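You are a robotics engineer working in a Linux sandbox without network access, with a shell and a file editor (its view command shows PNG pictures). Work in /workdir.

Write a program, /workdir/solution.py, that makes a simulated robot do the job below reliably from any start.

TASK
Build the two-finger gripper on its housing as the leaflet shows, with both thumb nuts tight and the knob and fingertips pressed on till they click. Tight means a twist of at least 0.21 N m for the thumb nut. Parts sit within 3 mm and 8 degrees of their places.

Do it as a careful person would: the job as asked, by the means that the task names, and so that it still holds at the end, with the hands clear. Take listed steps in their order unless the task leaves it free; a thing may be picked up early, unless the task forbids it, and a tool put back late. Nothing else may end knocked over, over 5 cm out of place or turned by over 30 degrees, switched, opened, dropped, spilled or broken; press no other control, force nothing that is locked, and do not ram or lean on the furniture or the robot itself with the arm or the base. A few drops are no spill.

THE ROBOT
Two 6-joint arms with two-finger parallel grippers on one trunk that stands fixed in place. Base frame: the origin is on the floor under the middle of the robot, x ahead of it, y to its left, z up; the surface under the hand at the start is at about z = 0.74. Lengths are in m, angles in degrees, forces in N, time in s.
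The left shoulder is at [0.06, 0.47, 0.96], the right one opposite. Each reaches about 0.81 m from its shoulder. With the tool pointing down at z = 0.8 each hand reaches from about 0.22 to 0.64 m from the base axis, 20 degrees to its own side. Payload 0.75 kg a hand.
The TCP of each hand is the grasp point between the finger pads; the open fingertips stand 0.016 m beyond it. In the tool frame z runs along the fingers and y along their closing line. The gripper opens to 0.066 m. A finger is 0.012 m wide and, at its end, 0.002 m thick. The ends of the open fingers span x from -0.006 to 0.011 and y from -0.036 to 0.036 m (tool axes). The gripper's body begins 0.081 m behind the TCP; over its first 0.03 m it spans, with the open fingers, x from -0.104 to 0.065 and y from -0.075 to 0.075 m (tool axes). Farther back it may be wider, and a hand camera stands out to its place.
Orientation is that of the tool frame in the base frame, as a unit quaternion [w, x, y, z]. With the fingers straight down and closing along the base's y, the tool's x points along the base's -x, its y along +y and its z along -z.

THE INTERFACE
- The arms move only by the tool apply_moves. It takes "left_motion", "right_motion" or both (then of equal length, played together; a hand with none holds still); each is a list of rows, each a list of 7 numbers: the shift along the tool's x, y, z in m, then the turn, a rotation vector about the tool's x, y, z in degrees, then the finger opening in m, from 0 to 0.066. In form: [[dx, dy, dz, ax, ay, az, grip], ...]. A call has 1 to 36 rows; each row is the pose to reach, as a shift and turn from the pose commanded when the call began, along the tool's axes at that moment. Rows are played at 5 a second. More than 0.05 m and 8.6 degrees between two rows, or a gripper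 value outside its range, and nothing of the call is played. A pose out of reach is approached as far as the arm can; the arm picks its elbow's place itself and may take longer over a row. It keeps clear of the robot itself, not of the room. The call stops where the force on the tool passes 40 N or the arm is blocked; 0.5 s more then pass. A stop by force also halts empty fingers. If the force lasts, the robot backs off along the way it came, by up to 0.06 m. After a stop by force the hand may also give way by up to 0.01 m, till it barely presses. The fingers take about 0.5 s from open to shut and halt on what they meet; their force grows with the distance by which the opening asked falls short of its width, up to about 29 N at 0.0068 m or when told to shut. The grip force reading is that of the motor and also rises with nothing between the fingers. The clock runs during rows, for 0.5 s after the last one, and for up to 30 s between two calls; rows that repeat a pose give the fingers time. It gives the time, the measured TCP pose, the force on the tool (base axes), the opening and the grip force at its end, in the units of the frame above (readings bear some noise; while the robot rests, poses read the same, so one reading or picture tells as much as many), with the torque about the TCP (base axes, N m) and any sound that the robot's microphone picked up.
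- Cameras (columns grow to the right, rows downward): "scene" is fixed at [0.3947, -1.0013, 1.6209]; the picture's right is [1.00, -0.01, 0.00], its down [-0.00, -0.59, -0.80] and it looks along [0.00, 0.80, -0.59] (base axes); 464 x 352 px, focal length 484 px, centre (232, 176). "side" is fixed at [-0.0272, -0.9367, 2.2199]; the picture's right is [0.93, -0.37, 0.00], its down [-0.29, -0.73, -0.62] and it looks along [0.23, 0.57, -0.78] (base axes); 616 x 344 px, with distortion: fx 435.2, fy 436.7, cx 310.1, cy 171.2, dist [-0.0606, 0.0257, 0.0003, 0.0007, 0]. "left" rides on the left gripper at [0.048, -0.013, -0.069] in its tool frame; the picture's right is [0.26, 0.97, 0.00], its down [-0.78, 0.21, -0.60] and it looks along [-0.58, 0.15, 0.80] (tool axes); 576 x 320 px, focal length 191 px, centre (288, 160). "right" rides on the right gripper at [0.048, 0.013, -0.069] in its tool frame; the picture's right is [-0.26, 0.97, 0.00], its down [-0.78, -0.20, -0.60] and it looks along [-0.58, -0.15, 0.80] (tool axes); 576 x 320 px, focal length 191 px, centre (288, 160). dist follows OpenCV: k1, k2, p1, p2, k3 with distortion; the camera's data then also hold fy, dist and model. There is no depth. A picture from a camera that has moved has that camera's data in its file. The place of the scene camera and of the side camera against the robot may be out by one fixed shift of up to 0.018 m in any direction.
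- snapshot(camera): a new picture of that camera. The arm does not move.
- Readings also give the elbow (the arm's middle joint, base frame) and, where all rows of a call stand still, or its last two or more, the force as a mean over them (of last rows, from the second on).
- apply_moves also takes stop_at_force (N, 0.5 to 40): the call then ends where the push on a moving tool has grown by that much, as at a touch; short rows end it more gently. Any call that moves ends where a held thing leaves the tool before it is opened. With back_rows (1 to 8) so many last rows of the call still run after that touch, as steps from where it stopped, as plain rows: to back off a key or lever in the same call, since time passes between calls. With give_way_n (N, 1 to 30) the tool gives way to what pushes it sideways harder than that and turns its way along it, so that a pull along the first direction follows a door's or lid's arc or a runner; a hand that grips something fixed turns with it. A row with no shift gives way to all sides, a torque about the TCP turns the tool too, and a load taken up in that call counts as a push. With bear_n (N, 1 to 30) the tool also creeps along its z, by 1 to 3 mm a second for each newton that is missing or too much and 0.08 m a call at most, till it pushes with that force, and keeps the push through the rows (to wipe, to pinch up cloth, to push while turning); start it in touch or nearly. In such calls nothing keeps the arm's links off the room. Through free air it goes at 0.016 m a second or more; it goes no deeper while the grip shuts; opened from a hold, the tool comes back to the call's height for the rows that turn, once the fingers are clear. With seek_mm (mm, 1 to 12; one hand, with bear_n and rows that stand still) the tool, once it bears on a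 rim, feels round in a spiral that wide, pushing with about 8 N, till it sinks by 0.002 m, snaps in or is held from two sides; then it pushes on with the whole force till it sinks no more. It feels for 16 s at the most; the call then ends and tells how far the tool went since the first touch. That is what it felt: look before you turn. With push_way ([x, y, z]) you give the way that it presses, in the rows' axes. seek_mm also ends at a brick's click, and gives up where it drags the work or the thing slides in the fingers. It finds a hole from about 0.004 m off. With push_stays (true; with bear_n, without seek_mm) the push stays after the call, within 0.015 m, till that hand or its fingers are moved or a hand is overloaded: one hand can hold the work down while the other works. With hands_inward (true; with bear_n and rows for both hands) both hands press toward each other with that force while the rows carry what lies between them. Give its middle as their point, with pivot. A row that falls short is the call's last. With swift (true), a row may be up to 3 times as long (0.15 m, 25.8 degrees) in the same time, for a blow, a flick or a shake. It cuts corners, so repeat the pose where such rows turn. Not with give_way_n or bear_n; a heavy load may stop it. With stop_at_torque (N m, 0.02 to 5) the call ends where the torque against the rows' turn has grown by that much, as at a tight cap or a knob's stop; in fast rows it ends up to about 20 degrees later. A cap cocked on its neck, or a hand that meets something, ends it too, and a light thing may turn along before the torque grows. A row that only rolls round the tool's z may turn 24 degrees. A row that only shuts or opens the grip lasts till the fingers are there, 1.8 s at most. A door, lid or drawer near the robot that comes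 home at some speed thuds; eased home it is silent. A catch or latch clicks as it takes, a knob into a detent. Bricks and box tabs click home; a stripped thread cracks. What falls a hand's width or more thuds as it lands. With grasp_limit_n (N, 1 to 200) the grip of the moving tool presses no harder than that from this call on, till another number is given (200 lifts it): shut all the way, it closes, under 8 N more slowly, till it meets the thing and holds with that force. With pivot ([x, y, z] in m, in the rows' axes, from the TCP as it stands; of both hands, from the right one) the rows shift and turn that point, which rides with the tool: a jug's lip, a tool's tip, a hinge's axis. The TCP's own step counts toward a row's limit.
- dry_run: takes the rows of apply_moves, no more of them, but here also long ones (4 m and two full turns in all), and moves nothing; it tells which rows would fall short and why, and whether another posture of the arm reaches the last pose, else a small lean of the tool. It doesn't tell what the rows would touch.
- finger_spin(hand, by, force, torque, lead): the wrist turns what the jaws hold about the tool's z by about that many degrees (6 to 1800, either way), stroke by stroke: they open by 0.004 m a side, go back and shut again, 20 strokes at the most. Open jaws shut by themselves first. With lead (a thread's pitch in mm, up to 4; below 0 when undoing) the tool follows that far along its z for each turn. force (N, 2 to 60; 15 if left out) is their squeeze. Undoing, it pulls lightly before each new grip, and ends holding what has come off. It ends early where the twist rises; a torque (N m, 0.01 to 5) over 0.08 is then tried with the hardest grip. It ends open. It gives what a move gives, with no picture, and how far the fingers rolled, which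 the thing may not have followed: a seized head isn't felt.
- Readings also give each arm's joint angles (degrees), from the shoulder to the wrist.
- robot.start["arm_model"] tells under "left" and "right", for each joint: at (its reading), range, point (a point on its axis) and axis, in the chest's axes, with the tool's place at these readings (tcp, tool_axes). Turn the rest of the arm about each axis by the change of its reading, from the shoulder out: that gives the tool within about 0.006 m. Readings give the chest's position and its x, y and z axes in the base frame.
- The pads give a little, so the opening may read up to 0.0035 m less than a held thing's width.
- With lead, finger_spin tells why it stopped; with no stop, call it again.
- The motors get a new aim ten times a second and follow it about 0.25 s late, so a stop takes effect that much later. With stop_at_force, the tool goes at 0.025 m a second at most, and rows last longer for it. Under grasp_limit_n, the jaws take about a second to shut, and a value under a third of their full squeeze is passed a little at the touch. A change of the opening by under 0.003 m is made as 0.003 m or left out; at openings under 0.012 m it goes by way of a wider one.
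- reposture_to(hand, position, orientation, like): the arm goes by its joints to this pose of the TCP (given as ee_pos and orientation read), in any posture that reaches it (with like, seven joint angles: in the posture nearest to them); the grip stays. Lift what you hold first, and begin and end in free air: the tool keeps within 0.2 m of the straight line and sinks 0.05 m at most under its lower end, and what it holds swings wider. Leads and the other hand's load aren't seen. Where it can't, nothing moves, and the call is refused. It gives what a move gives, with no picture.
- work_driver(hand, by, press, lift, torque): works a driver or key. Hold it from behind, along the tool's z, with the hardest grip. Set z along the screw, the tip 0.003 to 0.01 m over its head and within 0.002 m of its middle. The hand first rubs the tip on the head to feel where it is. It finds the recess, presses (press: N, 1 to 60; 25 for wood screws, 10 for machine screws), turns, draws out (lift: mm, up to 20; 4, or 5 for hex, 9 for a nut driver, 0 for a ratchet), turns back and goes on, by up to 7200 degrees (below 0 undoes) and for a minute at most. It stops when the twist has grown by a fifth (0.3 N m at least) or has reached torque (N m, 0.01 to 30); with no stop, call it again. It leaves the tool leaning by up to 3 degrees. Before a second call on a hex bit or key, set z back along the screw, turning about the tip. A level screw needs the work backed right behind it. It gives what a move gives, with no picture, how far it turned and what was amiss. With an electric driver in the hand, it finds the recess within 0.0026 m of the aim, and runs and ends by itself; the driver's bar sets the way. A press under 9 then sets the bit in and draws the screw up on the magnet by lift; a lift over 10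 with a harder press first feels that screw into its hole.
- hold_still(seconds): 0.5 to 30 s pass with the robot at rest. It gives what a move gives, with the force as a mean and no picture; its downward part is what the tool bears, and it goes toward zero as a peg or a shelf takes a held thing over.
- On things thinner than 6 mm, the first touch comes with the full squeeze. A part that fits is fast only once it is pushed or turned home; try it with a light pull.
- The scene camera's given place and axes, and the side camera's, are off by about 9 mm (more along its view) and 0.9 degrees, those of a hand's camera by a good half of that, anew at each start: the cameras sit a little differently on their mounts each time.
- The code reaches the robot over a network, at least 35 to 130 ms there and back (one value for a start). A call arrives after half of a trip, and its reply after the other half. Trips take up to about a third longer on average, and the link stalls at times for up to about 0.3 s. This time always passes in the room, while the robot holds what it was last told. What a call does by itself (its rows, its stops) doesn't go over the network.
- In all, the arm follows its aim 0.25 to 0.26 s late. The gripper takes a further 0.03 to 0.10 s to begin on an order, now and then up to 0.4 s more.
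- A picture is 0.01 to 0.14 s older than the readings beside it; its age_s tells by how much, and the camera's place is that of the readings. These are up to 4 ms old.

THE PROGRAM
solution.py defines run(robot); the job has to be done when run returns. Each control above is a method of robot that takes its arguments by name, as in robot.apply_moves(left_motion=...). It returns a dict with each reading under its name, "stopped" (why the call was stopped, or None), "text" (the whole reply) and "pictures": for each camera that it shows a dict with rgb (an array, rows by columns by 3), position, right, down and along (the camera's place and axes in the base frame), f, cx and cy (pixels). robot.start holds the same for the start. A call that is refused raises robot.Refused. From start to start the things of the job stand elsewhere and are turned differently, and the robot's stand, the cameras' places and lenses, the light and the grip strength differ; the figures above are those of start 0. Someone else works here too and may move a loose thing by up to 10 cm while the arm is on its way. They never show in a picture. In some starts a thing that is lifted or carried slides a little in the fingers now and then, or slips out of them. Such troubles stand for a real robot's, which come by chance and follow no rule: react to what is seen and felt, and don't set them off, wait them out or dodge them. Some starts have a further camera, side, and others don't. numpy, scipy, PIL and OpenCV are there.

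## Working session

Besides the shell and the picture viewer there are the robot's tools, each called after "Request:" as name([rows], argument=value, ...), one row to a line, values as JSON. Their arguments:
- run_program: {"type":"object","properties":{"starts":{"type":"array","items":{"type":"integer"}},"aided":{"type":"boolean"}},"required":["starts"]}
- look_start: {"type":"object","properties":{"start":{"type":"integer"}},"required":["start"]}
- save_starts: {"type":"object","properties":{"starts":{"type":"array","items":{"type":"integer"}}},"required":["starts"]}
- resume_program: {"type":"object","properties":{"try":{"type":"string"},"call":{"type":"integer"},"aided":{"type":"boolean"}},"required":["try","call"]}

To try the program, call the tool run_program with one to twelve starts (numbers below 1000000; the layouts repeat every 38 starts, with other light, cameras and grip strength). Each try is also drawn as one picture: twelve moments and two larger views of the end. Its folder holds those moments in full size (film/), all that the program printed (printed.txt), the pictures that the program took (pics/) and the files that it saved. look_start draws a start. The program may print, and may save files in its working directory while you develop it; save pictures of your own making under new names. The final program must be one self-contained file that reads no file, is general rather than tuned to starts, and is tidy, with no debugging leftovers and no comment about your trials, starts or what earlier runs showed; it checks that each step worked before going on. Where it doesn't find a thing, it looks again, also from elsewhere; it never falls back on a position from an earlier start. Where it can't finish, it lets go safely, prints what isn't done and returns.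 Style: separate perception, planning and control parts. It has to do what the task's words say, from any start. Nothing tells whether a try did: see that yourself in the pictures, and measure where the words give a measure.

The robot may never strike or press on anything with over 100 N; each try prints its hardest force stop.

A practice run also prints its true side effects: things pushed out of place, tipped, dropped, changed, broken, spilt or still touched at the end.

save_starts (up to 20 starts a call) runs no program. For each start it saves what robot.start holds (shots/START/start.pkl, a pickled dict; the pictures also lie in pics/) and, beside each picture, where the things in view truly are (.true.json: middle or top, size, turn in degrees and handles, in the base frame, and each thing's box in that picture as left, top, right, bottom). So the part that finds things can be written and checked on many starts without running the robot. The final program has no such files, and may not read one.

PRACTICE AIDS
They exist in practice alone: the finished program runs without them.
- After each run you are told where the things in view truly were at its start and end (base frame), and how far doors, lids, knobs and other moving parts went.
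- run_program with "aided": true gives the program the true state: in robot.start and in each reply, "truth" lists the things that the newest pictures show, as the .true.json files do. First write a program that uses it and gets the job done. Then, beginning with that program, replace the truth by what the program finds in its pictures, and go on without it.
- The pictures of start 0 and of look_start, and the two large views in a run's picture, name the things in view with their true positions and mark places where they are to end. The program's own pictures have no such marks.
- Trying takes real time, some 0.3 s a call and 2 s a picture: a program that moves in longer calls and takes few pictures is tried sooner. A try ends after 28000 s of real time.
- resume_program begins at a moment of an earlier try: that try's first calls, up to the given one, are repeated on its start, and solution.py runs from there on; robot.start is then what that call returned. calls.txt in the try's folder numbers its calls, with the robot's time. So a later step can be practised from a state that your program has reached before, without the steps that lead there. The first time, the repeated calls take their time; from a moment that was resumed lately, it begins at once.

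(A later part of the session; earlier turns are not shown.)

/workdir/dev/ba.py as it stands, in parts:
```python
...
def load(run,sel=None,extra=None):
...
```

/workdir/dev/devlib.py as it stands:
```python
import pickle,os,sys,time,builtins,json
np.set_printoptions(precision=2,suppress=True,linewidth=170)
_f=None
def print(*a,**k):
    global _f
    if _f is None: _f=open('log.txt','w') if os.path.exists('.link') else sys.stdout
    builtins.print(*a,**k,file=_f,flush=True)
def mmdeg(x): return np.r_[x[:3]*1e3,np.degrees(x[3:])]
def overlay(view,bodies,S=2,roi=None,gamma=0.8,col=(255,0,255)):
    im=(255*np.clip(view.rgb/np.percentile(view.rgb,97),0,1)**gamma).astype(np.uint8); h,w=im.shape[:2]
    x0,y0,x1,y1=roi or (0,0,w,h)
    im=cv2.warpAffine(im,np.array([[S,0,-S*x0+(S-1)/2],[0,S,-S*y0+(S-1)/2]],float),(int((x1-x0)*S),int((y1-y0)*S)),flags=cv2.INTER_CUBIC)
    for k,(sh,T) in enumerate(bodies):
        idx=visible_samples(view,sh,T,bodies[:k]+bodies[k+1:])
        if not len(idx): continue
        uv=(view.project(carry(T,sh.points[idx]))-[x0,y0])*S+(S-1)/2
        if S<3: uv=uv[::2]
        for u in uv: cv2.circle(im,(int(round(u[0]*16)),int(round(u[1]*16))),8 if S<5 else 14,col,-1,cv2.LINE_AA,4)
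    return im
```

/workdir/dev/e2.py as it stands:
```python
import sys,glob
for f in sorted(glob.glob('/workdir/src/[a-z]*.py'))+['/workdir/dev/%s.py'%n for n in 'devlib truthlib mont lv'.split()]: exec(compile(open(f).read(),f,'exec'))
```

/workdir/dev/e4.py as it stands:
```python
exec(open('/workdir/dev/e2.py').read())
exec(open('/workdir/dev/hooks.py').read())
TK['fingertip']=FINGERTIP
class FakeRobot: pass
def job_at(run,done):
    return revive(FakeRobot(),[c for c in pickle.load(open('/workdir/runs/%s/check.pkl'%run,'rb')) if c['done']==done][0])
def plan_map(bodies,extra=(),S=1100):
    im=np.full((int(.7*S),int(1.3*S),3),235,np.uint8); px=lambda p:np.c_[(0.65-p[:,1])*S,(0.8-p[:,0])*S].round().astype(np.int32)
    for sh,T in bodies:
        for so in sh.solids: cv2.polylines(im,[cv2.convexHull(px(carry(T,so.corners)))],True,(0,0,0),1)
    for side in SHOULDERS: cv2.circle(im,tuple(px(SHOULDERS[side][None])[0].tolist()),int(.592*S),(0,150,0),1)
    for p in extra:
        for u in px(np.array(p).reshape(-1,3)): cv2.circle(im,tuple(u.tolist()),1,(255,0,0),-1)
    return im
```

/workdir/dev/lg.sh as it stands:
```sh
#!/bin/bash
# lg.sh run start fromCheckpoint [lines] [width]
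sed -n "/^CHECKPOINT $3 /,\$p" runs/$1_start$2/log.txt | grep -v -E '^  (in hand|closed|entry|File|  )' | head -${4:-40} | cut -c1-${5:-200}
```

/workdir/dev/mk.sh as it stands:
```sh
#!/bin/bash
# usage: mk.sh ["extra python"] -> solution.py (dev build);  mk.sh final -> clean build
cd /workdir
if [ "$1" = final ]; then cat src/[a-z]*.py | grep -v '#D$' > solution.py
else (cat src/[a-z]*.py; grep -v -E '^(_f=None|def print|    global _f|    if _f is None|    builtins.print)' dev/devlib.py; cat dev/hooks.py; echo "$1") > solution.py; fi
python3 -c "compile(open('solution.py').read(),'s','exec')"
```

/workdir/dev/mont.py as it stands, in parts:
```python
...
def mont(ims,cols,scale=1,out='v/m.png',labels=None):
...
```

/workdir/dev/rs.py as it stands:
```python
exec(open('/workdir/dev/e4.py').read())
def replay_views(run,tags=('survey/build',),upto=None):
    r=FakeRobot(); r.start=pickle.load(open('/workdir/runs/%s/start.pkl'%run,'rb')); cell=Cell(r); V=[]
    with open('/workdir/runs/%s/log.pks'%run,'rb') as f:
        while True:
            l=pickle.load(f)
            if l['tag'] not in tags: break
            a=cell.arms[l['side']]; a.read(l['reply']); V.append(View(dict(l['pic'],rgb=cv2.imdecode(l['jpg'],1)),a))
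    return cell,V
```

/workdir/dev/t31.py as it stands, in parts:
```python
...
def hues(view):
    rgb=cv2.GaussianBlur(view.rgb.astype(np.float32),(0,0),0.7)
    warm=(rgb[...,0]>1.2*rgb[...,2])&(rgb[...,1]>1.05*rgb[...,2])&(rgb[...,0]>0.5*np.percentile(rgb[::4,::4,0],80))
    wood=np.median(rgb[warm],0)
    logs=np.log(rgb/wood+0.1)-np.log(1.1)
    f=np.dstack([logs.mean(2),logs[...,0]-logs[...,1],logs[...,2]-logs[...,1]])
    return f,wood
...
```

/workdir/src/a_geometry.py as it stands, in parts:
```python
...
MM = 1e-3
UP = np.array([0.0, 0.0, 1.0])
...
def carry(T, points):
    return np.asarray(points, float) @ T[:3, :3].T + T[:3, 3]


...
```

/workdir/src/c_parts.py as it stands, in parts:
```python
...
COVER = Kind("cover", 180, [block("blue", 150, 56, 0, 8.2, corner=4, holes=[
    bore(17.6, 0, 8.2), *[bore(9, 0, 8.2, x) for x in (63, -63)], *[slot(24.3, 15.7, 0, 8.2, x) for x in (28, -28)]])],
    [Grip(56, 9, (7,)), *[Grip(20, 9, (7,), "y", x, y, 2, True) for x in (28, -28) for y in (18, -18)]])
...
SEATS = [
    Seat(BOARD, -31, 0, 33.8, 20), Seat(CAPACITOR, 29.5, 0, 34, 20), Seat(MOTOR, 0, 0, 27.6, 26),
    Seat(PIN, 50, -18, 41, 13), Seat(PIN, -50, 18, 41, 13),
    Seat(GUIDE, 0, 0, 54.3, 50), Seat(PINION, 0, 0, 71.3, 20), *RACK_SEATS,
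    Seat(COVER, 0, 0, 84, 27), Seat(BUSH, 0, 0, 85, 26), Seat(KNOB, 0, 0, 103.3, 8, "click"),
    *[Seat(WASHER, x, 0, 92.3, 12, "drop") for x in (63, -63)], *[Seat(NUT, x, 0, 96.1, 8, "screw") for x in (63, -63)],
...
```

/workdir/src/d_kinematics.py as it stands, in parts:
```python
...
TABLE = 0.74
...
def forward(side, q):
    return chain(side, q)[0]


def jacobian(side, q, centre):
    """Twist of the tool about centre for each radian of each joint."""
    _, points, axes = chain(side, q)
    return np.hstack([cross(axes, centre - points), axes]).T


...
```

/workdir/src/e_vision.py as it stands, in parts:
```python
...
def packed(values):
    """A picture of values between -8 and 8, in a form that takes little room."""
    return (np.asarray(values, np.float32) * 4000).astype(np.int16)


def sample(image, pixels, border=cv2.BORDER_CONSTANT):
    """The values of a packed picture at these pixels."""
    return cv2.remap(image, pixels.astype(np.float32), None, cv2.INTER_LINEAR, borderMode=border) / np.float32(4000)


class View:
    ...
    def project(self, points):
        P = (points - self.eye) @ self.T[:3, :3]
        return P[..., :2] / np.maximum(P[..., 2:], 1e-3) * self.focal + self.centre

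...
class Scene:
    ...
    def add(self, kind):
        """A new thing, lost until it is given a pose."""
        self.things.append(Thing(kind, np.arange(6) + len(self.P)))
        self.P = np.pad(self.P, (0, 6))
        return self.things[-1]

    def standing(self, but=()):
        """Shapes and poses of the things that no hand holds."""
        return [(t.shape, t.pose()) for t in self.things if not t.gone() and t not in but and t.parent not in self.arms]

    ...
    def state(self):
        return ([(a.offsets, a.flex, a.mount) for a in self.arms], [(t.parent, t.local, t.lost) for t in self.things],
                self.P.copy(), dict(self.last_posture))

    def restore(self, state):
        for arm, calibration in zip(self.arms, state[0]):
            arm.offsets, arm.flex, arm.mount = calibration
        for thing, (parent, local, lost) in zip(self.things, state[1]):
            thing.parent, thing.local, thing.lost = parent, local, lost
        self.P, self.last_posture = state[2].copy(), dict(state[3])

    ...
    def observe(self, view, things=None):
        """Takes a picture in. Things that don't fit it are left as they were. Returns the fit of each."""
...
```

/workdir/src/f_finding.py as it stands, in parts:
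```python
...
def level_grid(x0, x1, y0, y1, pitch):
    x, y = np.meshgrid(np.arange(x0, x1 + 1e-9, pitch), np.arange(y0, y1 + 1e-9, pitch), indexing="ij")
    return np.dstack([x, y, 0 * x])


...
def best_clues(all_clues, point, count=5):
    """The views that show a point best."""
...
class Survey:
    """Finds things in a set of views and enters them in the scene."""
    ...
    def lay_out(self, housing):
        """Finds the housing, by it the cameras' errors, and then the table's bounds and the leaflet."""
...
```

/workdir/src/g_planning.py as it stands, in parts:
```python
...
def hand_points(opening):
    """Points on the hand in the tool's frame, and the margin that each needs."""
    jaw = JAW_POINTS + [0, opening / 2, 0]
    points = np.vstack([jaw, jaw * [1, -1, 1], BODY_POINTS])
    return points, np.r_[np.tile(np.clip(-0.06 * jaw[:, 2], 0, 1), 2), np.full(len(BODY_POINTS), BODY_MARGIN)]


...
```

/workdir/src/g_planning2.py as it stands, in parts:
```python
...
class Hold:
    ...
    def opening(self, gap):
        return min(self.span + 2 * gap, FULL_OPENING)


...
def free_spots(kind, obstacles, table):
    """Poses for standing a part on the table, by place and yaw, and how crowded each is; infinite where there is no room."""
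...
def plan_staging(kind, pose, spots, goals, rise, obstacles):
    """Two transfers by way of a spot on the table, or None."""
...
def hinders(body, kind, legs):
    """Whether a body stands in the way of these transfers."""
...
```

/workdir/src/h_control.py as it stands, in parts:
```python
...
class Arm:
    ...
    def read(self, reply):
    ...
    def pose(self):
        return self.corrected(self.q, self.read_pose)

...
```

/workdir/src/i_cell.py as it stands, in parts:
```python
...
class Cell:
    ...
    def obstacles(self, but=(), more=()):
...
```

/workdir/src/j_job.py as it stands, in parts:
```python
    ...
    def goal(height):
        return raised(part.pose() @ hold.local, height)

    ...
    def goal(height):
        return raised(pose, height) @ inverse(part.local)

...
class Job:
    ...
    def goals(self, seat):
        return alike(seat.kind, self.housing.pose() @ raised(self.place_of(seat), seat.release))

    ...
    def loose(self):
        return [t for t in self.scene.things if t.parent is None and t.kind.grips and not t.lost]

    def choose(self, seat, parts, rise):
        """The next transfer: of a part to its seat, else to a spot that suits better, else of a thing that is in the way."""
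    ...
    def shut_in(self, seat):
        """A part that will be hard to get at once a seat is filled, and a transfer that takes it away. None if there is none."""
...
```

View /workdir/v/m.png

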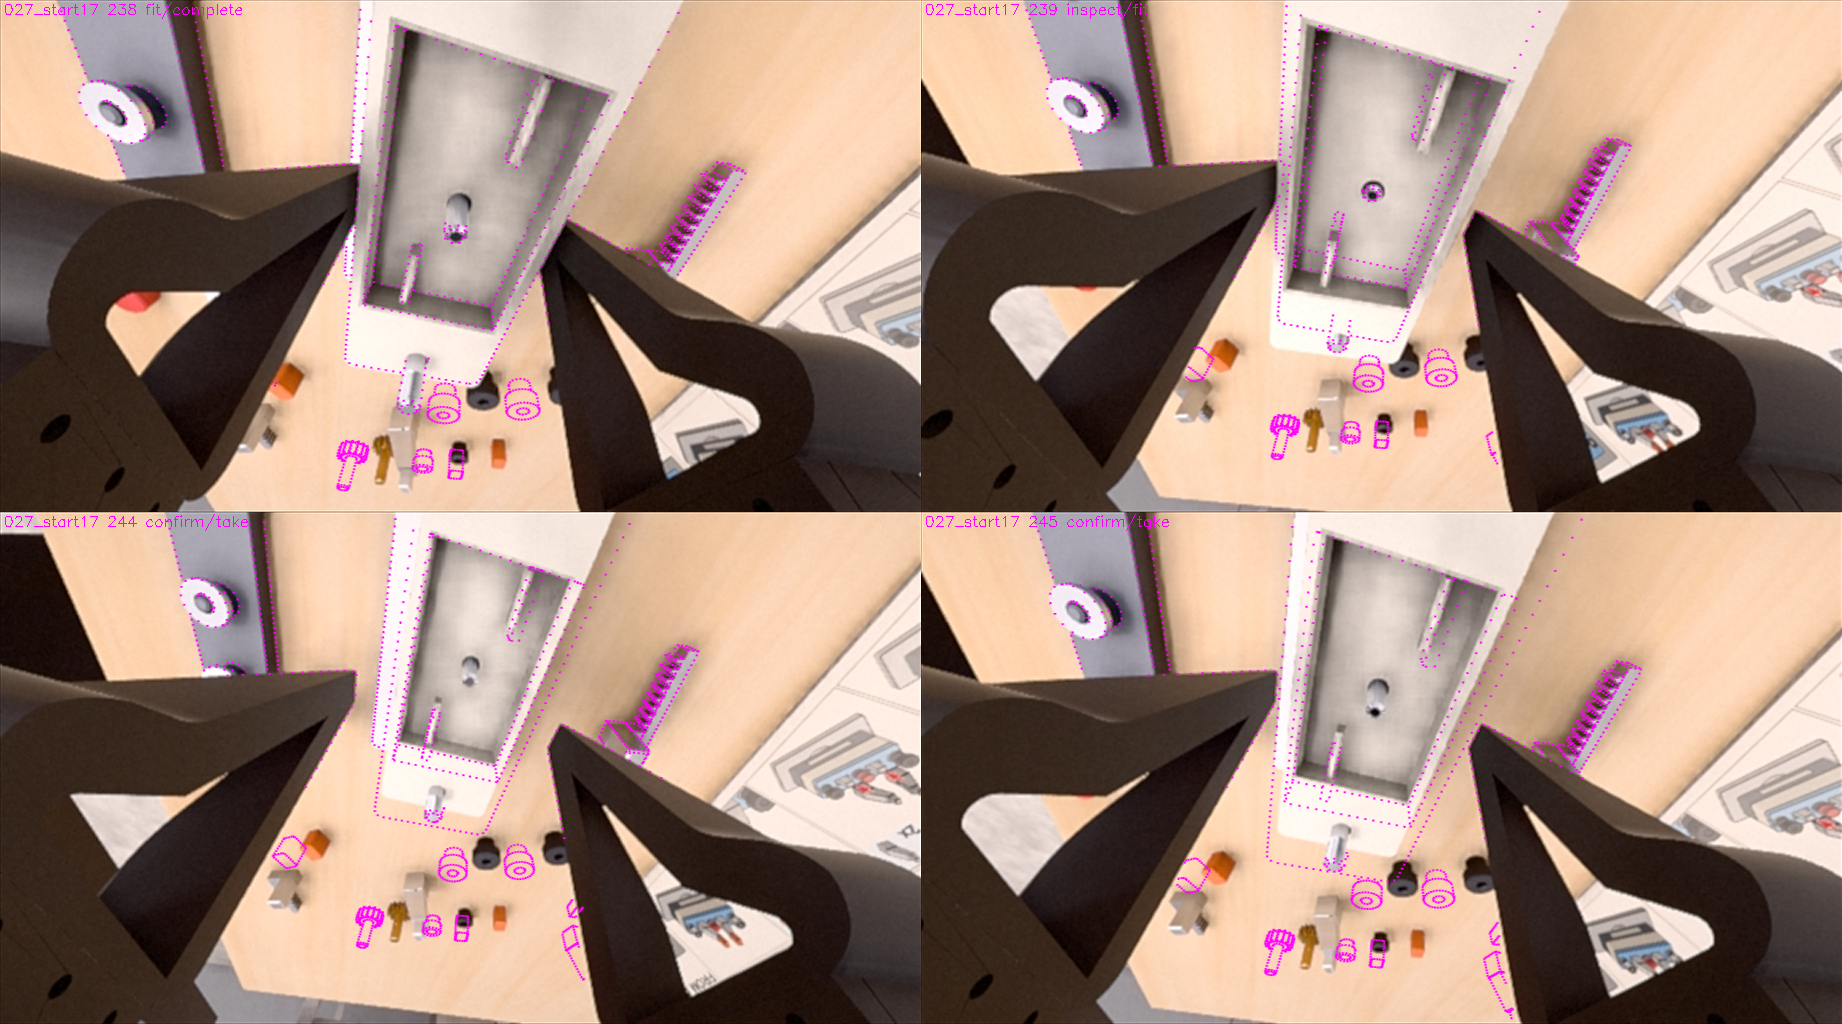

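```bash
cd /workdir; cat dev/truthlib.py | head -40; cat > dev/t_reg.py <<'E'
exec(open('/workdir/dev/rs.py').read())
for run in sys.argv[1:]:
    cell,V=replay_views(run); V=V[:26]; sv=Survey(cell.scene); sv.add(V); t0=time.time(); sv.lay_out(cell.housing); sc=cell.scene; H=cell.housing
    out=[]
    for arm in sc.arms:
        row=[]
        for c in best_clues([c for c in sv.clues if c.view.arm is arm],H.pose()[:3,3],6):
            st=sc.state(); f=sc.observe(c.view,[H])[H]; sc.restore(st); row.append('%.2f/%d'%(f.quality,f.seen))
        out.append(arm.side[0]+' '+' '.join(row))
    print(run,len(V),' | '.join(out),np.array(sc.table),'leaf %.3f'%sc.fixtures[1][1][0,3],'%.0fs'%(time.time()-t0),flush=True)
E
ls runs | tail -32 | tr '\n' ' '; python3 dev/t_reg.py 027_start{6..17}
```

```text
TK={'gripper housing':HOUSING,'motor':MOTOR,'driver board':BOARD,'capacitor':CAPACITOR,'rack guide':GUIDE,'gripper cover':COVER,'pinion':PINION,'guide bush':BUSH,'dowel pin':PIN,'toothed rack':RACK,'thick washer':WASHER,'gripper finger':FINGER,'pinion knob':KNOB,'thumb nut':NUT}
TOFF={RACK:(0,-7.6,0),FINGER:(2,0,0)}
def truth(start): return json.load(open(f'/workdir/shots/{start}/pics/000_scene.true.json'))['things']
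def tpose(t): return about_z(t['yaw'],[t['centre'][0],t['centre'][1],t['foot_top_z'][0]])@frame(np.array(TOFF.get(TK[t['name']],(0,0,0)))*MM)
LEAF=Shape(Solid('white',rect(160,640,0,690,130),rect(10,640,270,765,130)),spacing=50)
024_start0 024_start1 024_start12 024_start13 024_start2 024_start26 024_start3 024_start4 024_start5 024_start6 024_start7 024_start8 025_start1 025_start4 026_start0 026_start1 026_start2 026_start3 026_start4 026_start5 027_start10 027_start11 027_start12 027_start13 027_start14 027_start15 027_start16 027_start17 027_start6 027_start7 027_start8 027_start9 Traceback (most recent call last):
  File "/workdir/dev/t_reg.py", line 10, in <module>
    print(run,len(V),' | '.join(out),np.array(sc.table),'leaf %.3f'%sc.fixtures[1][1][0,3],'%.0fs'%(time.time()-t0),flush=True)
    ~~~~~^^^^^^^^^^^^^^^^^^^^^^^^^^^^^^^^^^^^^^^^^^^^^^^^^^^^^^^^^^^^^^^^^^^^^^^^^^^^^^^^^^^^^^^^^^^^^^^^^^^^^^^^^^^^^^^^^^^^^^
  File "/workdir/dev/devlib.py", line 7, in print
    builtins.print(*a,**k,file=_f,flush=True)
    ~~~~~~~~~~~~~~^^^^^^^^^^^^^^^^^^^^^^^^^^^
TypeError: print() got multiple values for keyword argument 'flush'
```

```bash
cd /workdir; sed -i 's/,flush=True)$/)/' dev/t_reg.py; (python3 dev/t_reg.py 027_start{6..11} > /tmp/a.txt 2>&1 &  python3 dev/t_reg.py 027_start{12..17} > /tmp/b.txt 2>&1; wait); cat /tmp/a.txt /tmp/b.txt; ls runs | tr '\n' ' '
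```

```text
027_start6 26 l  | r  [ 0.21  0.8  -0.6   0.74] leaf 0.692 3s
027_start7 26 l  | r  [ 0.19  0.8  -0.69  0.69] leaf 0.716 3s
027_start8 26 l  | r  [ 0.19  0.8  -0.69  0.7 ] leaf 0.644 3s
027_start9 26 l  | r  [ 0.21  0.8  -0.64  0.74] leaf 0.696 3s
027_start10 26 l  | r  [ 0.21  0.8  -0.6   0.74] leaf 0.676 3s
027_start11 26 l  | r  [ 0.21  0.8  -0.69  0.69] leaf 0.660 3s
027_start12 26 l  | r  [ 0.21  0.8  -0.74  0.64] leaf 0.660 3s
027_start13 26 l  | r  [ 0.19  0.8  -0.74  0.74] leaf 0.628 3s
027_start14 26 l  | r  [ 0.22  0.8  -0.74  0.64] leaf 0.688 3s
027_start15 26 l  | r  [ 0.19  0.8  -0.64  0.74] leaf 0.632 3s
027_start16 26 l  | r  [ 0.22  0.8  -0.64  0.74] leaf 0.688 3s
027_start17 26 l  | r  [ 0.21  0.8  -0.64  0.74] leaf 0.704 3s
003_start7 004_start0 005_start0 006_start0 007_start15 008_start15 008_start4 008_start7 009_start10 009_start15 009_start4 010_start15 011_start15 012_start15 012_start4 012_start7 013_start15 014_start15 015_start15 016_start15 016_start4 017_start15 018_start15 019_start15 020_start15 021_start15 022_start15 023_start15 024_start0 024_start1 024_start12 024_start13 024_start2 024_start26 024_start3 024_start4 024_start5 024_start6 024_start7 024_start8 025_start1 025_start4 026_start0 026_start1 026_start2 026_start3 026_start4 026_start5 027_start10 027_start11 027_start12 027_start13 027_start14 027_start15 027_start16 027_start17 027_start6 027_start7 027_start8 027_start9 
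```

```bash
cd /workdir; sed -i 's/for c in best_clues(\[c for c in sv.clues if c.view.arm is arm\],H.pose()\[:3,3\],6):/for c in sorted([c for c in sv.clues if c.view.arm is arm and c.view.contains(c.view.project(H.middle()))],key=lambda c:np.linalg.norm(c.view.eye-H.middle()))[:6]:/' dev/t_reg.py; (python3 dev/t_reg.py 027_start{6..11} 026_start{0..2} > /tmp/a.txt 2>&1 &  python3 dev/t_reg.py 027_start{12..17} 026_start{3..5}> /tmp/b.txt 2>&1; wait); cat /tmp/a.txt /tmp/b.txt
```

```text
027_start6 26 l 0.68/734 0.82/528 0.76/550 0.76/401 0.77/488 0.81/204 | r 0.76/287 0.78/115 0.76/117 0.77/253 0.00/0 0.00/0 [ 0.21  0.8  -0.6   0.74] leaf 0.692 4s
027_start7 26 l 0.71/75 0.79/287 0.78/354 0.73/19 0.38/9 | r 0.75/658 0.75/532 0.74/305 0.77/551 0.75/18 0.78/51 [ 0.19  0.8  -0.69  0.69] leaf 0.716 3s
027_start8 26 l 0.74/373 0.72/604 0.76/519 0.75/475 0.74/480 0.76/205 | r 0.79/51 0.77/221 0.81/315 0.79/161 0.43/23 0.00/0 [ 0.19  0.8  -0.69  0.7 ] leaf 0.644 3s
027_start9 26 l 0.75/490 0.76/413 0.79/437 0.76/529 0.76/528 0.79/251 | r 0.80/326 0.80/595 0.78/468 0.81/491 0.82/68 0.79/75 [ 0.21  0.8  -0.64  0.74] leaf 0.696 3s
027_start10 26 l 0.80/447 0.80/571 0.79/458 0.81/587 0.79/477 0.75/159 | r 0.78/128 0.80/297 0.79/344 0.81/218 0.71/71 0.74/64 [ 0.21  0.8  -0.6   0.74] leaf 0.676 3s
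027_start11 26 l 0.77/573 0.76/534 0.76/396 0.75/246 0.77/431 0.65/39 | r 0.80/564 0.76/553 0.75/248 0.79/472 0.71/133 0.65/89 [ 0.21  0.8  -0.69  0.69] leaf 0.660 3s
026_start0 26 l 0.75/577 0.74/521 0.70/583 0.66/639 0.75/412 0.73/394 | r 0.70/40 0.76/416 0.77/158 0.76/32 0.75/23 0.00/0 [ 0.2   0.8  -0.65  0.73] leaf 0.624 3s
026_start1 26 l 0.76/250 0.67/236 0.74/402 0.74/365 0.76/74 0.00/0 | r 0.77/550 0.75/456 0.77/567 0.83/280 0.77/574 0.00/0 [ 0.22  0.8  -0.7   0.69] leaf 0.660 3s
026_start2 26 l 0.71/174 0.69/225 0.76/394 0.75/336 0.72/39 0.00/0 | r 0.72/534 0.75/449 0.84/284 0.77/551 0.78/543 0.83/121 [ 0.22  0.8  -0.74  0.64] leaf 0.680 3s
027_start12 26 l 0.79/158 0.74/236 0.70/164 0.78/193 0.00/0 0.00/0 | r 0.72/699 0.75/498 0.70/555 0.74/456 0.71/544 0.75/221 [ 0.21  0.8  -0.74  0.64] leaf 0.660 3s
027_start13 26 l 0.75/760 0.75/460 0.51/530 0.75/483 0.37/638 0.75/297 | r 0.71/160 0.76/343 0.79/39 0.77/77 0.72/27 0.00/0 [ 0.19  0.8  -0.74  0.74] leaf 0.628 3s
027_start14 26 l 0.71/275 0.72/211 0.73/388 0.73/77 0.71/359 0.00/0 | r 0.74/512 0.76/406 0.78/543 0.83/153 0.78/538 0.83/34 [ 0.22  0.8  -0.74  0.64] leaf 0.688 3s
027_start15 26 l 0.81/557 0.74/516 0.78/551 0.78/444 0.81/527 0.80/153 | r 0.74/489 0.78/482 0.82/293 0.78/412 0.81/244 0.65/5 [ 0.19  0.8  -0.64  0.74] leaf 0.632 3s
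027_start16 26 l 0.77/591 0.75/535 0.78/521 0.76/423 0.72/501 0.80/168 | r 0.81/367 0.75/286 0.82/540 0.82/402 0.79/118 0.77/27 [ 0.22  0.8  -0.64  0.74] leaf 0.688 3s
027_start17 26 l 0.71/740 0.81/497 0.78/465 0.69/519 0.75/360 0.72/434 | r 0.34/57 0.07/26 0.00/0 0.00/0 [ 0.21  0.8  -0.64  0.74] leaf 0.704 3s
026_start3 26 l 0.76/390 0.75/346 0.77/508 0.77/120 0.79/499 0.74/17 | r 0.77/310 0.78/218 0.78/425 0.80/418 0.58/43 0.00/0 [ 0.21  0.8  -0.69  0.69] leaf 0.680 3s
026_start4 26 l 0.74/577 0.79/349 0.78/225 0.73/223 0.78/119 | r 0.80/542 0.77/640 0.78/543 0.79/483 [ 0.19  0.8  -0.69  0.69] leaf 0.620 5s
026_start5 26 l 0.68/492 0.75/319 0.69/534 0.73/130 0.74/499 0.74/45 | r 0.74/391 0.70/340 0.74/518 0.70/94 0.75/458 0.00/0 [ 0.2   0.8  -0.69  0.7 ] leaf 0.612 3s
```

```bash
cd /workdir; cat > dev/t_edge.py <<'E'
exec(open('/workdir/dev/rs.py').read())
ims=[];lab=[]
for run in sys.argv[1:]:
    cell,V=replay_views(run); V=V[:26]; sv=Survey(cell.scene); sv.add(V); sv.lay_out(cell.housing); sc=cell.scene
    grid=level_grid(0.1,0.36,-.6,.6,2*MM)+TABLE*UP; tot=np.zeros(grid.shape[:2]); wt=tot.copy(); col=np.zeros(grid.shape)
    for c in sv.clues:
        px=c.view.project(grid); w=(np.linalg.norm(grid-c.view.eye,axis=2)<0.4)*sample(packed(~c.jaws),px)
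        tot+=w*sample(c.hues[...,3].copy(),px); wt+=w; col+=w[...,None]*cv2.remap(c.view.rgb,px.astype(np.float32),None,1)
    a=np.clip(col/(wt[...,None]+1e-3),0,255).astype(np.uint8); b=np.dstack([(255*tot/(wt+1e-3)).astype(np.uint8)]*3)
    for m in (a,b):
        m=m.copy(); m[int((sc.table[0]-.1)/.002),::4]=(255,0,0); m[50,::12]=(0,0,255); m[75,::12]=(0,0,255); ims.append(m[::-1,::-1].copy()); lab.append(run+' %.3f'%sc.fixtures[1][1][0,3])
mont(ims,2,labels=lab)
E
python3 dev/t_edge.py 027_start{6,7,8,9,12,13,14,15,16} 026_start{1,5} && echo ok
```

```text
ok
```

View /workdir/v/m.png

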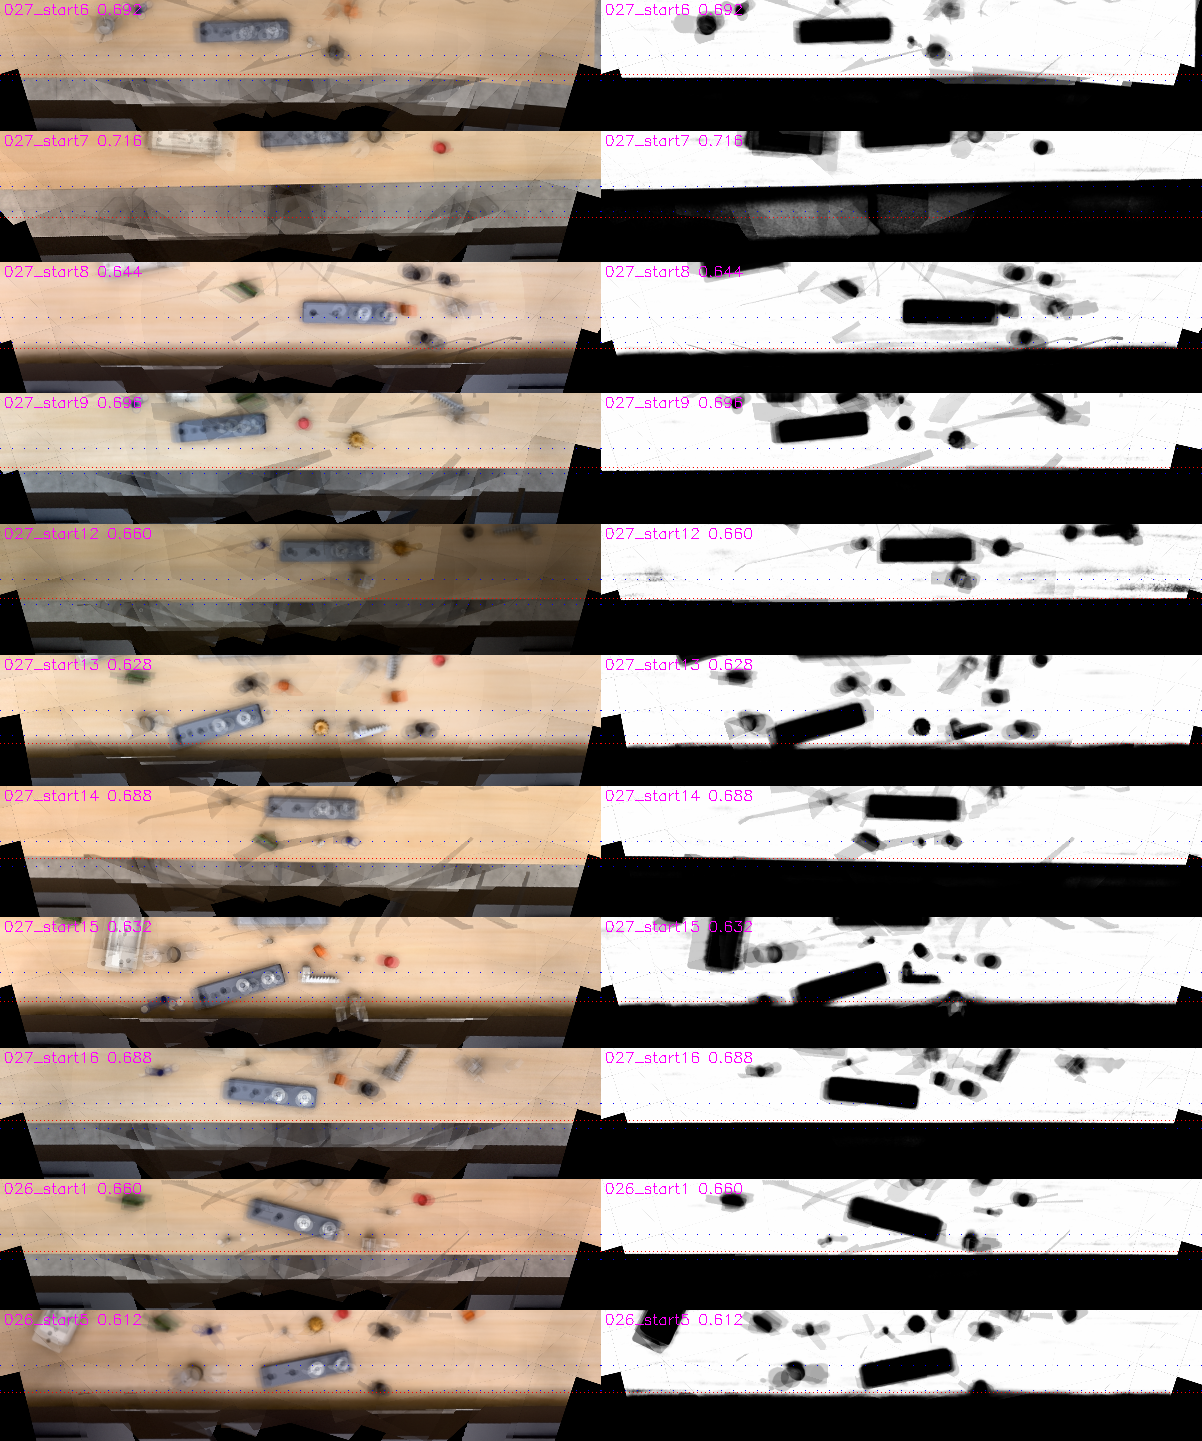

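```bash
cd /workdir; grep -n -B8 -A14 "left the tool" runs/027_start8/log.txt | cut -c1-200; grep -l "left the tool" runs/*/log.txt; cat runs/027_start8/printed.txt | tail -8 | cut -c1-300; grep -c REFOUND runs/02[67]*/log.txt
```

```text
47-  DOWN [-0.5   0.23  0.75  0.55  0.9  -0.04]
48-  see #43  housing 0.77
49-  SEATED capacitor [-0.03  0.06 -1.23] 0.71
50-CHECKPOINT 2 call 164
51-MOVE motor right lean 15 cant 0 0 w 0.032 cost 2.2 t 89
52-  see #44 [-0.13  0.13 -0.54] housing 0.70
53-  see #45 [ 0.01 -0.13 -0.12] housing 0.65
54-  closed 31.2 33.1 [-0.36  0.26  1.04  0.18 -0.11  0.33]
55:    [call 173] stopped in row 4 (right hand): the held thing left the tool
56-SETBACK the motor slipped out of the fingers
57-  find motor 86 e0.60 c0.83 [526.17 -71.57]
58-MOVE motor right lean 15 cant 0 0 w 0.032 cost 2.2 t 224
59-  see #50 [-0.34  0.   -1.34] housing 0.71
60-  see #51 [-0.03 -0.09  0.08] housing 0.67
61-  closed 31.2 33.1 [-1.01 -1.67  0.45 -0.2   0.13  0.18]
62-  see #52 [-0.27  0.38  0.09] housing 0.73 motor 0.80
63-  in hand [-0.64 -0.02 -0.09  0.13 -0.31  0.02]
64-  see #53 [ 0.32  0.44 -0.58] housing 0.77 motor 0.81
65-  lower 3.7/1(1.2,0.8)-0 0.9/1(1.2,0.7)1 0.9/3(1.4,1.3)5 0.9/6(1.4,1.4)6
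66-  see #54 [0.21 0.08 0.  ] housing 0.76
67-INSTALL motor left lean 8 cant 0 0 w 0.032 cost 1.0 t 200
68-  see #55 [-0.29 -0.59  0.34] housing 0.56 motor 0.06
69-SETBACK the motor is not where it was
runs/020_start15/log.txt
runs/021_start15/log.txt
runs/027_start8/log.txt
runs/026_start0/log.txt:17
runs/026_start1/log.txt:2
runs/026_start2/log.txt:0
runs/026_start3/log.txt:10
runs/026_start4/log.txt:0
runs/026_start5/log.txt:7
runs/027_start10/log.txt:1
runs/027_start11/log.txt:0
runs/027_start12/log.txt:0
runs/027_start13/log.txt:0
runs/027_start14/log.txt:2
runs/027_start15/log.txt:1
runs/027_start16/log.txt:0
runs/027_start17/log.txt:16
runs/027_start6/log.txt:7
runs/027_start7/log.txt:1
runs/027_start8/log.txt:1
runs/027_start9/log.txt:1
```

```bash
cd /workdir; cat > /tmp/t12.py <<'E'
exec(open('/workdir/dev/e4.py').read())
job=job_at('027_start12',9); seat=SEATS[9]; cell=job.cell
print('shut',job.shut_in(seat))
part=[t for t in job.scene.things if t.kind is COVER][0]; kind=COVER; goals=job.goals(seat); rise=seat.entry+.016
fixed=cell.obstacles(job.loose()+[part]); legs=plan_staging(kind,part.pose(),free_spots(kind,fixed,job.scene.table),goals,rise,fixed)
print([(l.side,l.hold.lean,l.hold.cant,l.hold.skew,l.hold.width,l.cost,l.start[:2,3],l.goal[:2,3]) for l in legs])
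print([(o.kind.name,o.pose()[:2,3]) for o in job.loose() if o is not part and hinders((o.shape,o.pose()),kind,legs)])
p,plan,d=job.choose(seat,[part],rise); print(p.kind.name,plan.start[:2,3],plan.goal[:2,3])
ex=[carry(pose@l.hold.local,hand_points(l.hold.opening(.006))[0][:900]) for l in legs for pose in (l.start,l.goal)]+[carry(legs[0].goal,kind.shape.points)]
cv2.imwrite('/workdir/v/m.png',plan_map(job.scene.standing()+job.scene.fixtures,ex))
E
python3 /tmp/t12.py; dev/lg.sh 027 12 9 40 150
```

```text
shut None
[('left', 8, 5, 0, 0.02, np.float64(12.571526622999924), array([0.58, 0.13]), array([0.38, 0.02])), ('right', 8, 0, 0, 0.056, np.float64(5.274357231848491), array([0.38, 0.02]), array([ 0.46, -0.1 ]))]
[('fingertip', array([ 0.41, -0.37])), ('fingertip', array([ 0.61, -0.21])), ('knob', array([0.4 , 0.04])), ('thumb nut', array([ 0.49, -0.28])), ('thumb nut', array([ 0.6 , -0.42])), ('guide bush', array([ 0.34, -0.34])), ('finger', array([ 0.25, -0.12])), ('finger', array([ 0.58, -0.36]))]
fingertip [ 0.41 -0.37] [ 0.32 -0.22]
CHECKPOINT 9 call 438
MOVE fingertip right lean 0 cant 0 0 w 0.014 cost 0.1 t 491
  see #109 [-0.41 -1.02  0.52] 
  see #110 [-0.19 -0.13  0.06] 
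  SANK 1.9
  see #111 [ 0.24  0.05 -0.01] fingerti 0.78
  see #112 [-0.63  0.11 -0.23] housing 0.44 fingerti 0.80
  lower 1.7/-1(-0.7,-0.7)1 -0.4/0(0.6,0.0)3 -1.7/2(0.4,-0.4)3 -1.8/4(0.6,-0.2)9
  see #113 [-0.01 -0.26 -0.2 ] housing 0.63
MOVE fingertip right lean 0 cant 0 0 w 0.014 cost 0.0 t 515
  see #114 [ 0.02  0.1  -0.  ] housing 0.62
  see #115 [-0.13 -0.09  0.14] housing 0.62
  see #116 [ 0.09 -0.01  0.05] housing 0.47 fingerti 0.75
  see #117 [ 0.3   0.38 -0.01] housing 0.71 fingerti 0.77
  lower 0.7/-1(0.7,-1.4)3 0.1/2(1.5,-1.0)10 0.1/4(2.1,-0.5)12
  see #118 [0.13 0.08 0.1 ] housing 0.73
MOVE fingertip right lean 0 cant 0 0 w 0.014 cost 0.0 t 532
  see #119 [-0.01  0.11  0.08] housing 0.75
  see #120 [ 0.03 -0.35 -0.15] housing 0.79
  SANK -1.4
  see #121 [-0.12 -0.34  0.13] housing 0.74 fingerti 0.68
  see #122 [-0.38  0.36 -0.17] housing 0.51 fingerti 0.69
  lower 2.0/-1(0.8,-0.3)2 0.7/1(0.8,0.7)8 0.5/3(1.3,1.0)18
  see #123 [-0.04 -0.03 -0.2 ] housing 0.58
MOVE fingertip right lean 0 cant 0 0 w 0.014 cost 0.0 t 550
  see #124 [ 0.01 -0.17  0.07] housing 0.60
  see #125 [-0.12 -0.   -0.1 ] housing 0.65
  see #126 [0.12 0.15 0.17] housing 0.52 fingerti 0.70
  see #127 [ 0.19 -0.68 -0.24] housing 0.73 fingerti 0.74
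  lower 0.9/-1(-0.1,-0.1)2 -0.3/1(0.3,0.3)10 -0.6/4(1.6,0.7)14
  see #128 [ 0.18 -0.05  0.13] housing 0.71
MOVE fingertip right lean 0 cant 0 0 w 0.014 cost 0.0 t 568
  see #129 [ 0.   -0.22 -0.01] housing 0.73
  see #130 [ 0.03 -0.21  0.16] housing 0.77
  see #131 [-0.11  0.25  0.15] housing 0.70 fingerti 0.72
  see #132 [-0.44  0.49 -0.26] housing 0.45 fingerti 0.70
  lower 0.2/-1(-0.6,-0.4)3 -0.4/2(0.4,0.5)8 -0.5/4(0.7,0.9)14
  see #133 [ 0.01 -0.04  0.02] housing 0.57
MOVE fingertip right lean 0 cant 0 0 w 0.014 cost 0.0 t 586
  see #134 [ 0.12 -0.04  0.08] housing 0.62
```

```bash
cd /workdir; grep -n -B4 -A3 "left the tool" runs/02[01]_start15/log.txt | cut -c1-220; sed -n 68,100p runs/027_start8/log.txt | cut -c1-150; grep -h -i -E "slip|slid|moved|someone|drop" runs/*/printed.txt | sort | uniq -c | head
```

```text
runs/020_start15/log.txt-231-travel stopped w: [0.206, -0.2829, 1.1539]
runs/020_start15/log.txt-232-right joints allow a turn about the tool's z of: [30.0, -310.0]
runs/020_start15/log.txt-233-chest position: [-0.0001, -0.0002, 0.96]
runs/020_start15/log.txt-234-chest axes: [[1.0, 0.0, 0.0], [0.0, 1.0, 0.0], [0.0, 0.0, 1.0]]
runs/020_start15/log.txt:235:stopped in row 3 (right hand): the held thing left the tool; the commanded pose is now the measured one
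runs/020_start15/log.txt-236-  see hover [ 0.32  0.71  0.06  0.24 -0.05  0.05] 0 0.86 1 0.86 housi 0.59 cover 0.68 guide 0.76 finge 0.52 rack 0.68 washe 0.21 knob 0.77 thumb 0.72 finge 0.73 thumb 0.75 washe 0.65
runs/020_start15/log.txt-237-  see near [-2.16  0.08 -0.13 -0.15  0.4   0.02] 0 0.86 1 0.84 thumb 0.71
runs/020_start15/log.txt-238-  closed 27.0 24.8 [-0.19 -0.68 -1.19  0.2  -0.06 -0.25]
--
runs/021_start15/log.txt-74-      open M [ 0.14 -0.11  0.03]
runs/021_start15/log.txt-75-  see stroke [ 0.15  0.33  0.15  0.07 -0.04  0.06] 0 0.86 1 0.85 housi 0.67 rack  0.77 cover 0.71 guide 0.84 rack 0.73 washe 0.70 finge 0.69 rack 0.72 washe 0.50 knob 0.74 thumb 0.67 finge 0.7
runs/021_start15/log.txt-76-  stroke 5 1872.0 z 97.4 q 0.67 [ 0.2  -0.57  0.13] M0 -0.03 g 0.0 
runs/021_start15/log.txt-77-      [-1.63  1.23  0.68 -0.04] F[ 4.2  5.3 -8.4] M[-0.11  0.22  0.05] lag6 0.5 
runs/021_start15/log.txt:78:      [ 4.29 -9.42 -2.57 -1.69] F[2.3 1.4 1.3] M[-0.12  0.01 -0.01] lag6 0.0 stopped in row 19 (right hand): the held thing left the tool; the commanded pose is now the measured one
runs/021_start15/log.txt-79-      open M [ 0.22 -0.05  0.03]
runs/021_start15/log.txt-80-  see stroke [-0.14 -0.08 -0.55 -0.08  0.02  0.04] 0 0.86 1 0.68 housi 0.14 rack  0.13 cover 0.18 guide 0.32 rack 0.09 washe 0.13 finge 0.66 rack 0.07 knob 0.19 finge 0.79 finge 0.76
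runs/021_start15/log.txt-81-  stroke 6 2184.0 z 97.4 q 0.00 [-39.68  38.34  -4.95] M0 0.02 g 0.0 
  see #55 [-0.29 -0.59  0.34] housing 0.56 motor 0.06
SETBACK the motor is not where it was
  find motor 76 e0.53 c0.83 [304.44  34.53]
REFOUND motor False [ 42.93 -46.65  -0.  ]
INSTALL motor left lean 8 cant 0 0 w 0.032 cost 1.0 t 267
  see #60 [-0.23  0.03 -0.73] housing 0.62
  see #61 [-0.19  0.18 -0.09] housing 0.65
  closed 31.2 33.5 [ 0.59  0.16  0.42 -0.16 -0.38  0.09]
  see #62 [ 0.04  0.01 -0.37] housing 0.64 motor 0.76
  in hand [ 0.38  0.18 -0.24  0.1  -0.42 -0.01]
  see #63 [0.4  0.13 0.2 ] housing 0.77 motor 0.76
  see #64 [0.05 0.14 0.06] housing 0.75 motor 0.75
  entry [-0.25  0.29  1.11  0.35  0.07  0.08]
  lower 25.0/1(1.3,0.2)-1 20.3/-2(0.7,-0.3)1 17.5/-0(-0.1,0.1)1 .. 8.5/1(0.2,0.2)0 4.7/-0(0.3,0.4)0 3.0/1(0.9,-0.6)2 0.5/1(0.8,-0.5)-0 -0.2/3(0.9,-1.0
  see #65 [-0.28  0.18 -0.22] housing 0.72 motor 0.75
  DOWN [ 0.59 -0.75 -0.2  -0.27 -0.37 -0.06]
  see #66  housing 0.76
  SEATED motor [-0.15 -0.2   1.04] 0.76
CHECKPOINT 3 call 255
INSTALL dowel pin right lean 36 cant 0 0 w 0.01 cost 12.7 t 252
  see #67 [-0.77 -0.92  0.13] 
  see #68 [-0.13 -0.06  0.01] 
  closed 8.7 33.4 [ 0.18 -0.05  0.27 -0.08  0.02  0.09]
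  see #69 [-0.18 -0.07  0.02] rack 0.43 dowel pi 0.79
  in hand [ 0.08 -0.21  0.02  0.04 -0.49 -0.  ]
  see #70 [1.15 0.03 0.83] housing 0.76 dowel pi 0.82
  SANK 1.3
  see #71 [-0.15 -0.13 -0.38] housing 0.68 dowel pi 0.79
  entry [ 0.16  0.17 -0.   -0.02 -0.12 -0.  ]
  lower 11.0/-1(0.4,-0.6)3 9.5/1(0.9,0.3)-2 6.9/1(0.8,-0.1)2 4.6/1(0.6,0.0)2 2.1/1(0.4,0.0)2 0.1/2(0.1,-0.0)1 -0.2/4(1.0,0.5)5 -0.5/6(1.5,1.2)11
  see #72 [ 0.1   0.02 -0.12] housing 0.69 dowel pi 0.73
  DOWN [ 0.91  0.69 -0.24  0.09 -0.28 -0.05]
  see #73  housing 0.71
      1 Refused: row 2 steps farther than a row can; nothing moved
```

```bash
cd /workdir; dev/mk.sh "
def run(robot):
    rng=np.random.default_rng(0); D=[]
    for side,p,h,l in (('right',[.42,-.1,.98],40,15),('right',[.35,-.35,.98],0,0),('left',[.45,.25,.98],-30,20)):
        arm=Arm(robot,side) if not D or side!=arm.side else arm
        arm.anchor(); arm.glide(frame(p,leaning(h,l)),step=.02,rest=2); q0=arm.aim.copy(); rows=[]
        for k in range(22):
            arm.play([q0+rng.choice([-1,1],6)*np.array([.6,2,1.2,.8,.8,.8])*rng.uniform(.3,1,6)]*3); rows.append(np.r_[arm.aim,arm.q,arm.force,arm.moment])
        D.append((side,np.array(rows))); arm.glide(frame([.3,SHOULDERS[side][1],1.03],leaning(0,10)),step=.02)
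    pickle.dump(D,open('stiff.pkl','wb'))
"
```

```text
(no output)
```

Request:
run_program(starts=[0], aided=true)

```text
start 0: the program ran to its end; ended at 96 s after 75 calls; force stops 0; side effects: none; picture: runs/028_start0/film.png
truly, at the start (base frame, m): gripper housing middle [0.418, 0.128, 0.792], turned -162.0 degrees; motor middle [0.27, 0.315, 0.772], turned 71.0 degrees; driver board middle [0.555, 0.332, 0.756], turned -167.0 degrees; capacitor middle [0.235, 0.185, 0.756], turned 51.0 degrees; rack guide middle [0.314, 0.436, 0.755], turned -145.0 degrees; gripper cover middle [0.472, 0.342, 0.744], turned -115.0 degrees; pinion middle [0.43, -0.168, 0.76], turned -56.0 degrees; guide bush middle [0.463, -0.274, 0.748], turned 49.0 degrees; toothed rack middle [0.606, -0.286, 0.76], turned -117.0 degrees; thick washer middle [0.268, -0.019, 0.766], turned -94.0 degrees; gripper finger middle [0.205, 0.042, 0.772], turned -136.0 degrees; dowel pin middle [0.317, 0.257, 0.753], turned -46.0 degrees; toothed rack middle [0.292, -0.247, 0.76], turned 130.0 degrees; thick washer middle [0.265, -0.065, 0.766], turned -94.0 degrees; gripper finger middle [0.492, 0.002, 0.772], turned 168.0 degrees; pinion knob middle [0.402, -0.073, 0.746], turned 102.0 degrees
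truly, at the end (base frame, m): gripper housing middle [0.418, 0.128, 0.792], turned -162.0 degrees; motor middle [0.27, 0.315, 0.772], turned 71.0 degrees; driver board middle [0.555, 0.332, 0.756], turned -167.0 degrees; capacitor middle [0.235, 0.185, 0.756], turned 51.0 degrees; rack guide middle [0.314, 0.436, 0.755], turned -145.0 degrees; gripper cover middle [0.472, 0.342, 0.744], turned -115.0 degrees; pinion middle [0.43, -0.168, 0.76], turned -56.0 degrees; guide bush middle [0.463, -0.274, 0.748], turned 49.0 degrees; toothed rack middle [0.606, -0.286, 0.76], turned -117.0 degrees; toothed rack middle [0.292, -0.247, 0.76], turned 130.0 degrees; gripper finger middle [0.492, 0.002, 0.772], turned 168.0 degrees; pinion knob middle [0.402, -0.073, 0.746], turned 102.0 degrees; fingertip middle [0.524, -0.214, 0.751], turned 26.0 degrees; thumb nut middle [0.334, 0.014, 0.752], turned -59.0 degrees; fingertip middle [0.39, -0.264, 0.751], turned 37.0 degrees
```

```bash
cd /workdir; cat > /tmp/st.py <<'E'
exec(open('/workdir/dev/e2.py').read())
D=pickle.load(open('/workdir/runs/028_start0/stiff.pkl','rb'))
for side,R in D:
    aim,q,W=R[:,:6],R[:,6:12],R[:,12:]
    tau=np.array([jacobian(side,a,forward(side,a)[:3,3]).T@w for a,w in zip(q,W)])
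    print(side,q.mean(0))
    for j in range(6):
        d=np.radians(q[:,j]-aim[:,j]); A=np.c_[d,np.ones(len(d))]; x,res=np.linalg.lstsq(A,tau[:,j],rcond=None)[:2]
        print('  j',j,'k %.1f Nm/rad'%x[0],'zero at %.2f deg'%np.degrees(-x[1]/x[0]),'rms %.3f of %.3f'%(np.sqrt(res[0]/len(d)),tau[:,j].std()),'d std %.2f'%np.degrees(d.std()))
E
python3 /tmp/st.py
```

```text
right [46.27 23.36 76.35 -1.64 67.02  6.44]
  j 0 k 30.3 Nm/rad zero at 0.06 deg rms 0.297 of 0.316 d std 0.21
  j 1 k 31.1 Nm/rad zero at 1.13 deg rms 0.895 of 1.067 d std 1.07
  j 2 k 166.5 Nm/rad zero at 0.19 deg rms 1.195 of 1.690 d std 0.41
  j 3 k -4.4 Nm/rad zero at -0.28 deg rms 0.130 of 0.130 d std 0.15
  j 4 k 19.8 Nm/rad zero at 0.73 deg rms 1.031 of 1.035 d std 0.27
  j 5 k 1.8 Nm/rad zero at -0.19 deg rms 0.020 of 0.021 d std 0.21
right [ 22.68  -5.24 112.55   0.36  73.79  22.57]
  j 0 k 14.2 Nm/rad zero at 0.03 deg rms 0.130 of 0.136 d std 0.16
  j 1 k 10.0 Nm/rad zero at -0.03 deg rms 0.578 of 0.594 d std 0.79
  j 2 k 208.4 Nm/rad zero at 0.38 deg rms 0.937 of 1.719 d std 0.40
  j 3 k 18.5 Nm/rad zero at 0.04 deg rms 0.086 of 0.101 d std 0.17
  j 4 k 76.5 Nm/rad zero at 0.22 deg rms 0.898 of 0.925 d std 0.17
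  j 5 k 0.6 Nm/rad zero at 0.02 deg rms 0.016 of 0.016 d std 0.26
left [-29.4    7.22 100.46  -0.33  53.66   1.06]
  j 0 k 6.7 Nm/rad zero at 0.29 deg rms 0.260 of 0.261 d std 0.13
  j 1 k 52.4 Nm/rad zero at 0.80 deg rms 0.534 of 1.010 d std 0.94
  j 2 k 133.8 Nm/rad zero at 0.12 deg rms 0.758 of 1.174 d std 0.38
  j 3 k 12.0 Nm/rad zero at 0.17 deg rms 0.076 of 0.082 d std 0.15
  j 4 k -29.8 Nm/rad zero at 0.42 deg rms 0.548 of 0.563 d std 0.25
  j 5 k 4.2 Nm/rad zero at 0.04 deg rms 0.031 of 0.038 d std 0.30
```

```bash
cd /workdir; dev/mk.sh "
def run(robot):
    D=[]; arm=Arm(robot,'right'); arm.anchor(); arm.glide(frame([.35,-.45,1.0],leaning(0,0)),step=.02); arm.set_grip(0)
    for x,l in ((.42,0),(.55,0),(.66,25)):
        T=frame([x,-.46,.80],leaning(0,l)); arm.glide(raised(T,.06),step=.02); arm.glide(T,rest=1); rows=[]
        for k in range(20):
            z0=arm.pose()[2,3]; arm.step(raised(arm.pose(),-.003)@np.eye(4),free=False) if 0 else arm.step(raised(T,-.003*(k+6)),free=False)
            rows.append(np.r_[arm.aim,arm.q,arm.force,arm.moment])
            if arm.pose()[2,3]-(T[2,3]-.003*(k+6))>.016: break
        A=forward('right',arm.aim)
        for dx,dz in ((0,-3),(-3,-3),(-6,-3),(-9,-3),(-6,-6),(-9,-6),(-3,0),(0,0),(-3,5),(-3,10)):
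            arm.play([backward('right',frame([dx*MM,0,dz*MM])@A)]*3); rows.append(np.r_[arm.aim,arm.q,arm.force,arm.moment])
        D.append(('right',np.array(rows))); arm.glide(raised(T,.06),free=False); arm.anchor()
    pickle.dump(D,open('stiff.pkl','wb'))
"
```

```text
(no output)
```

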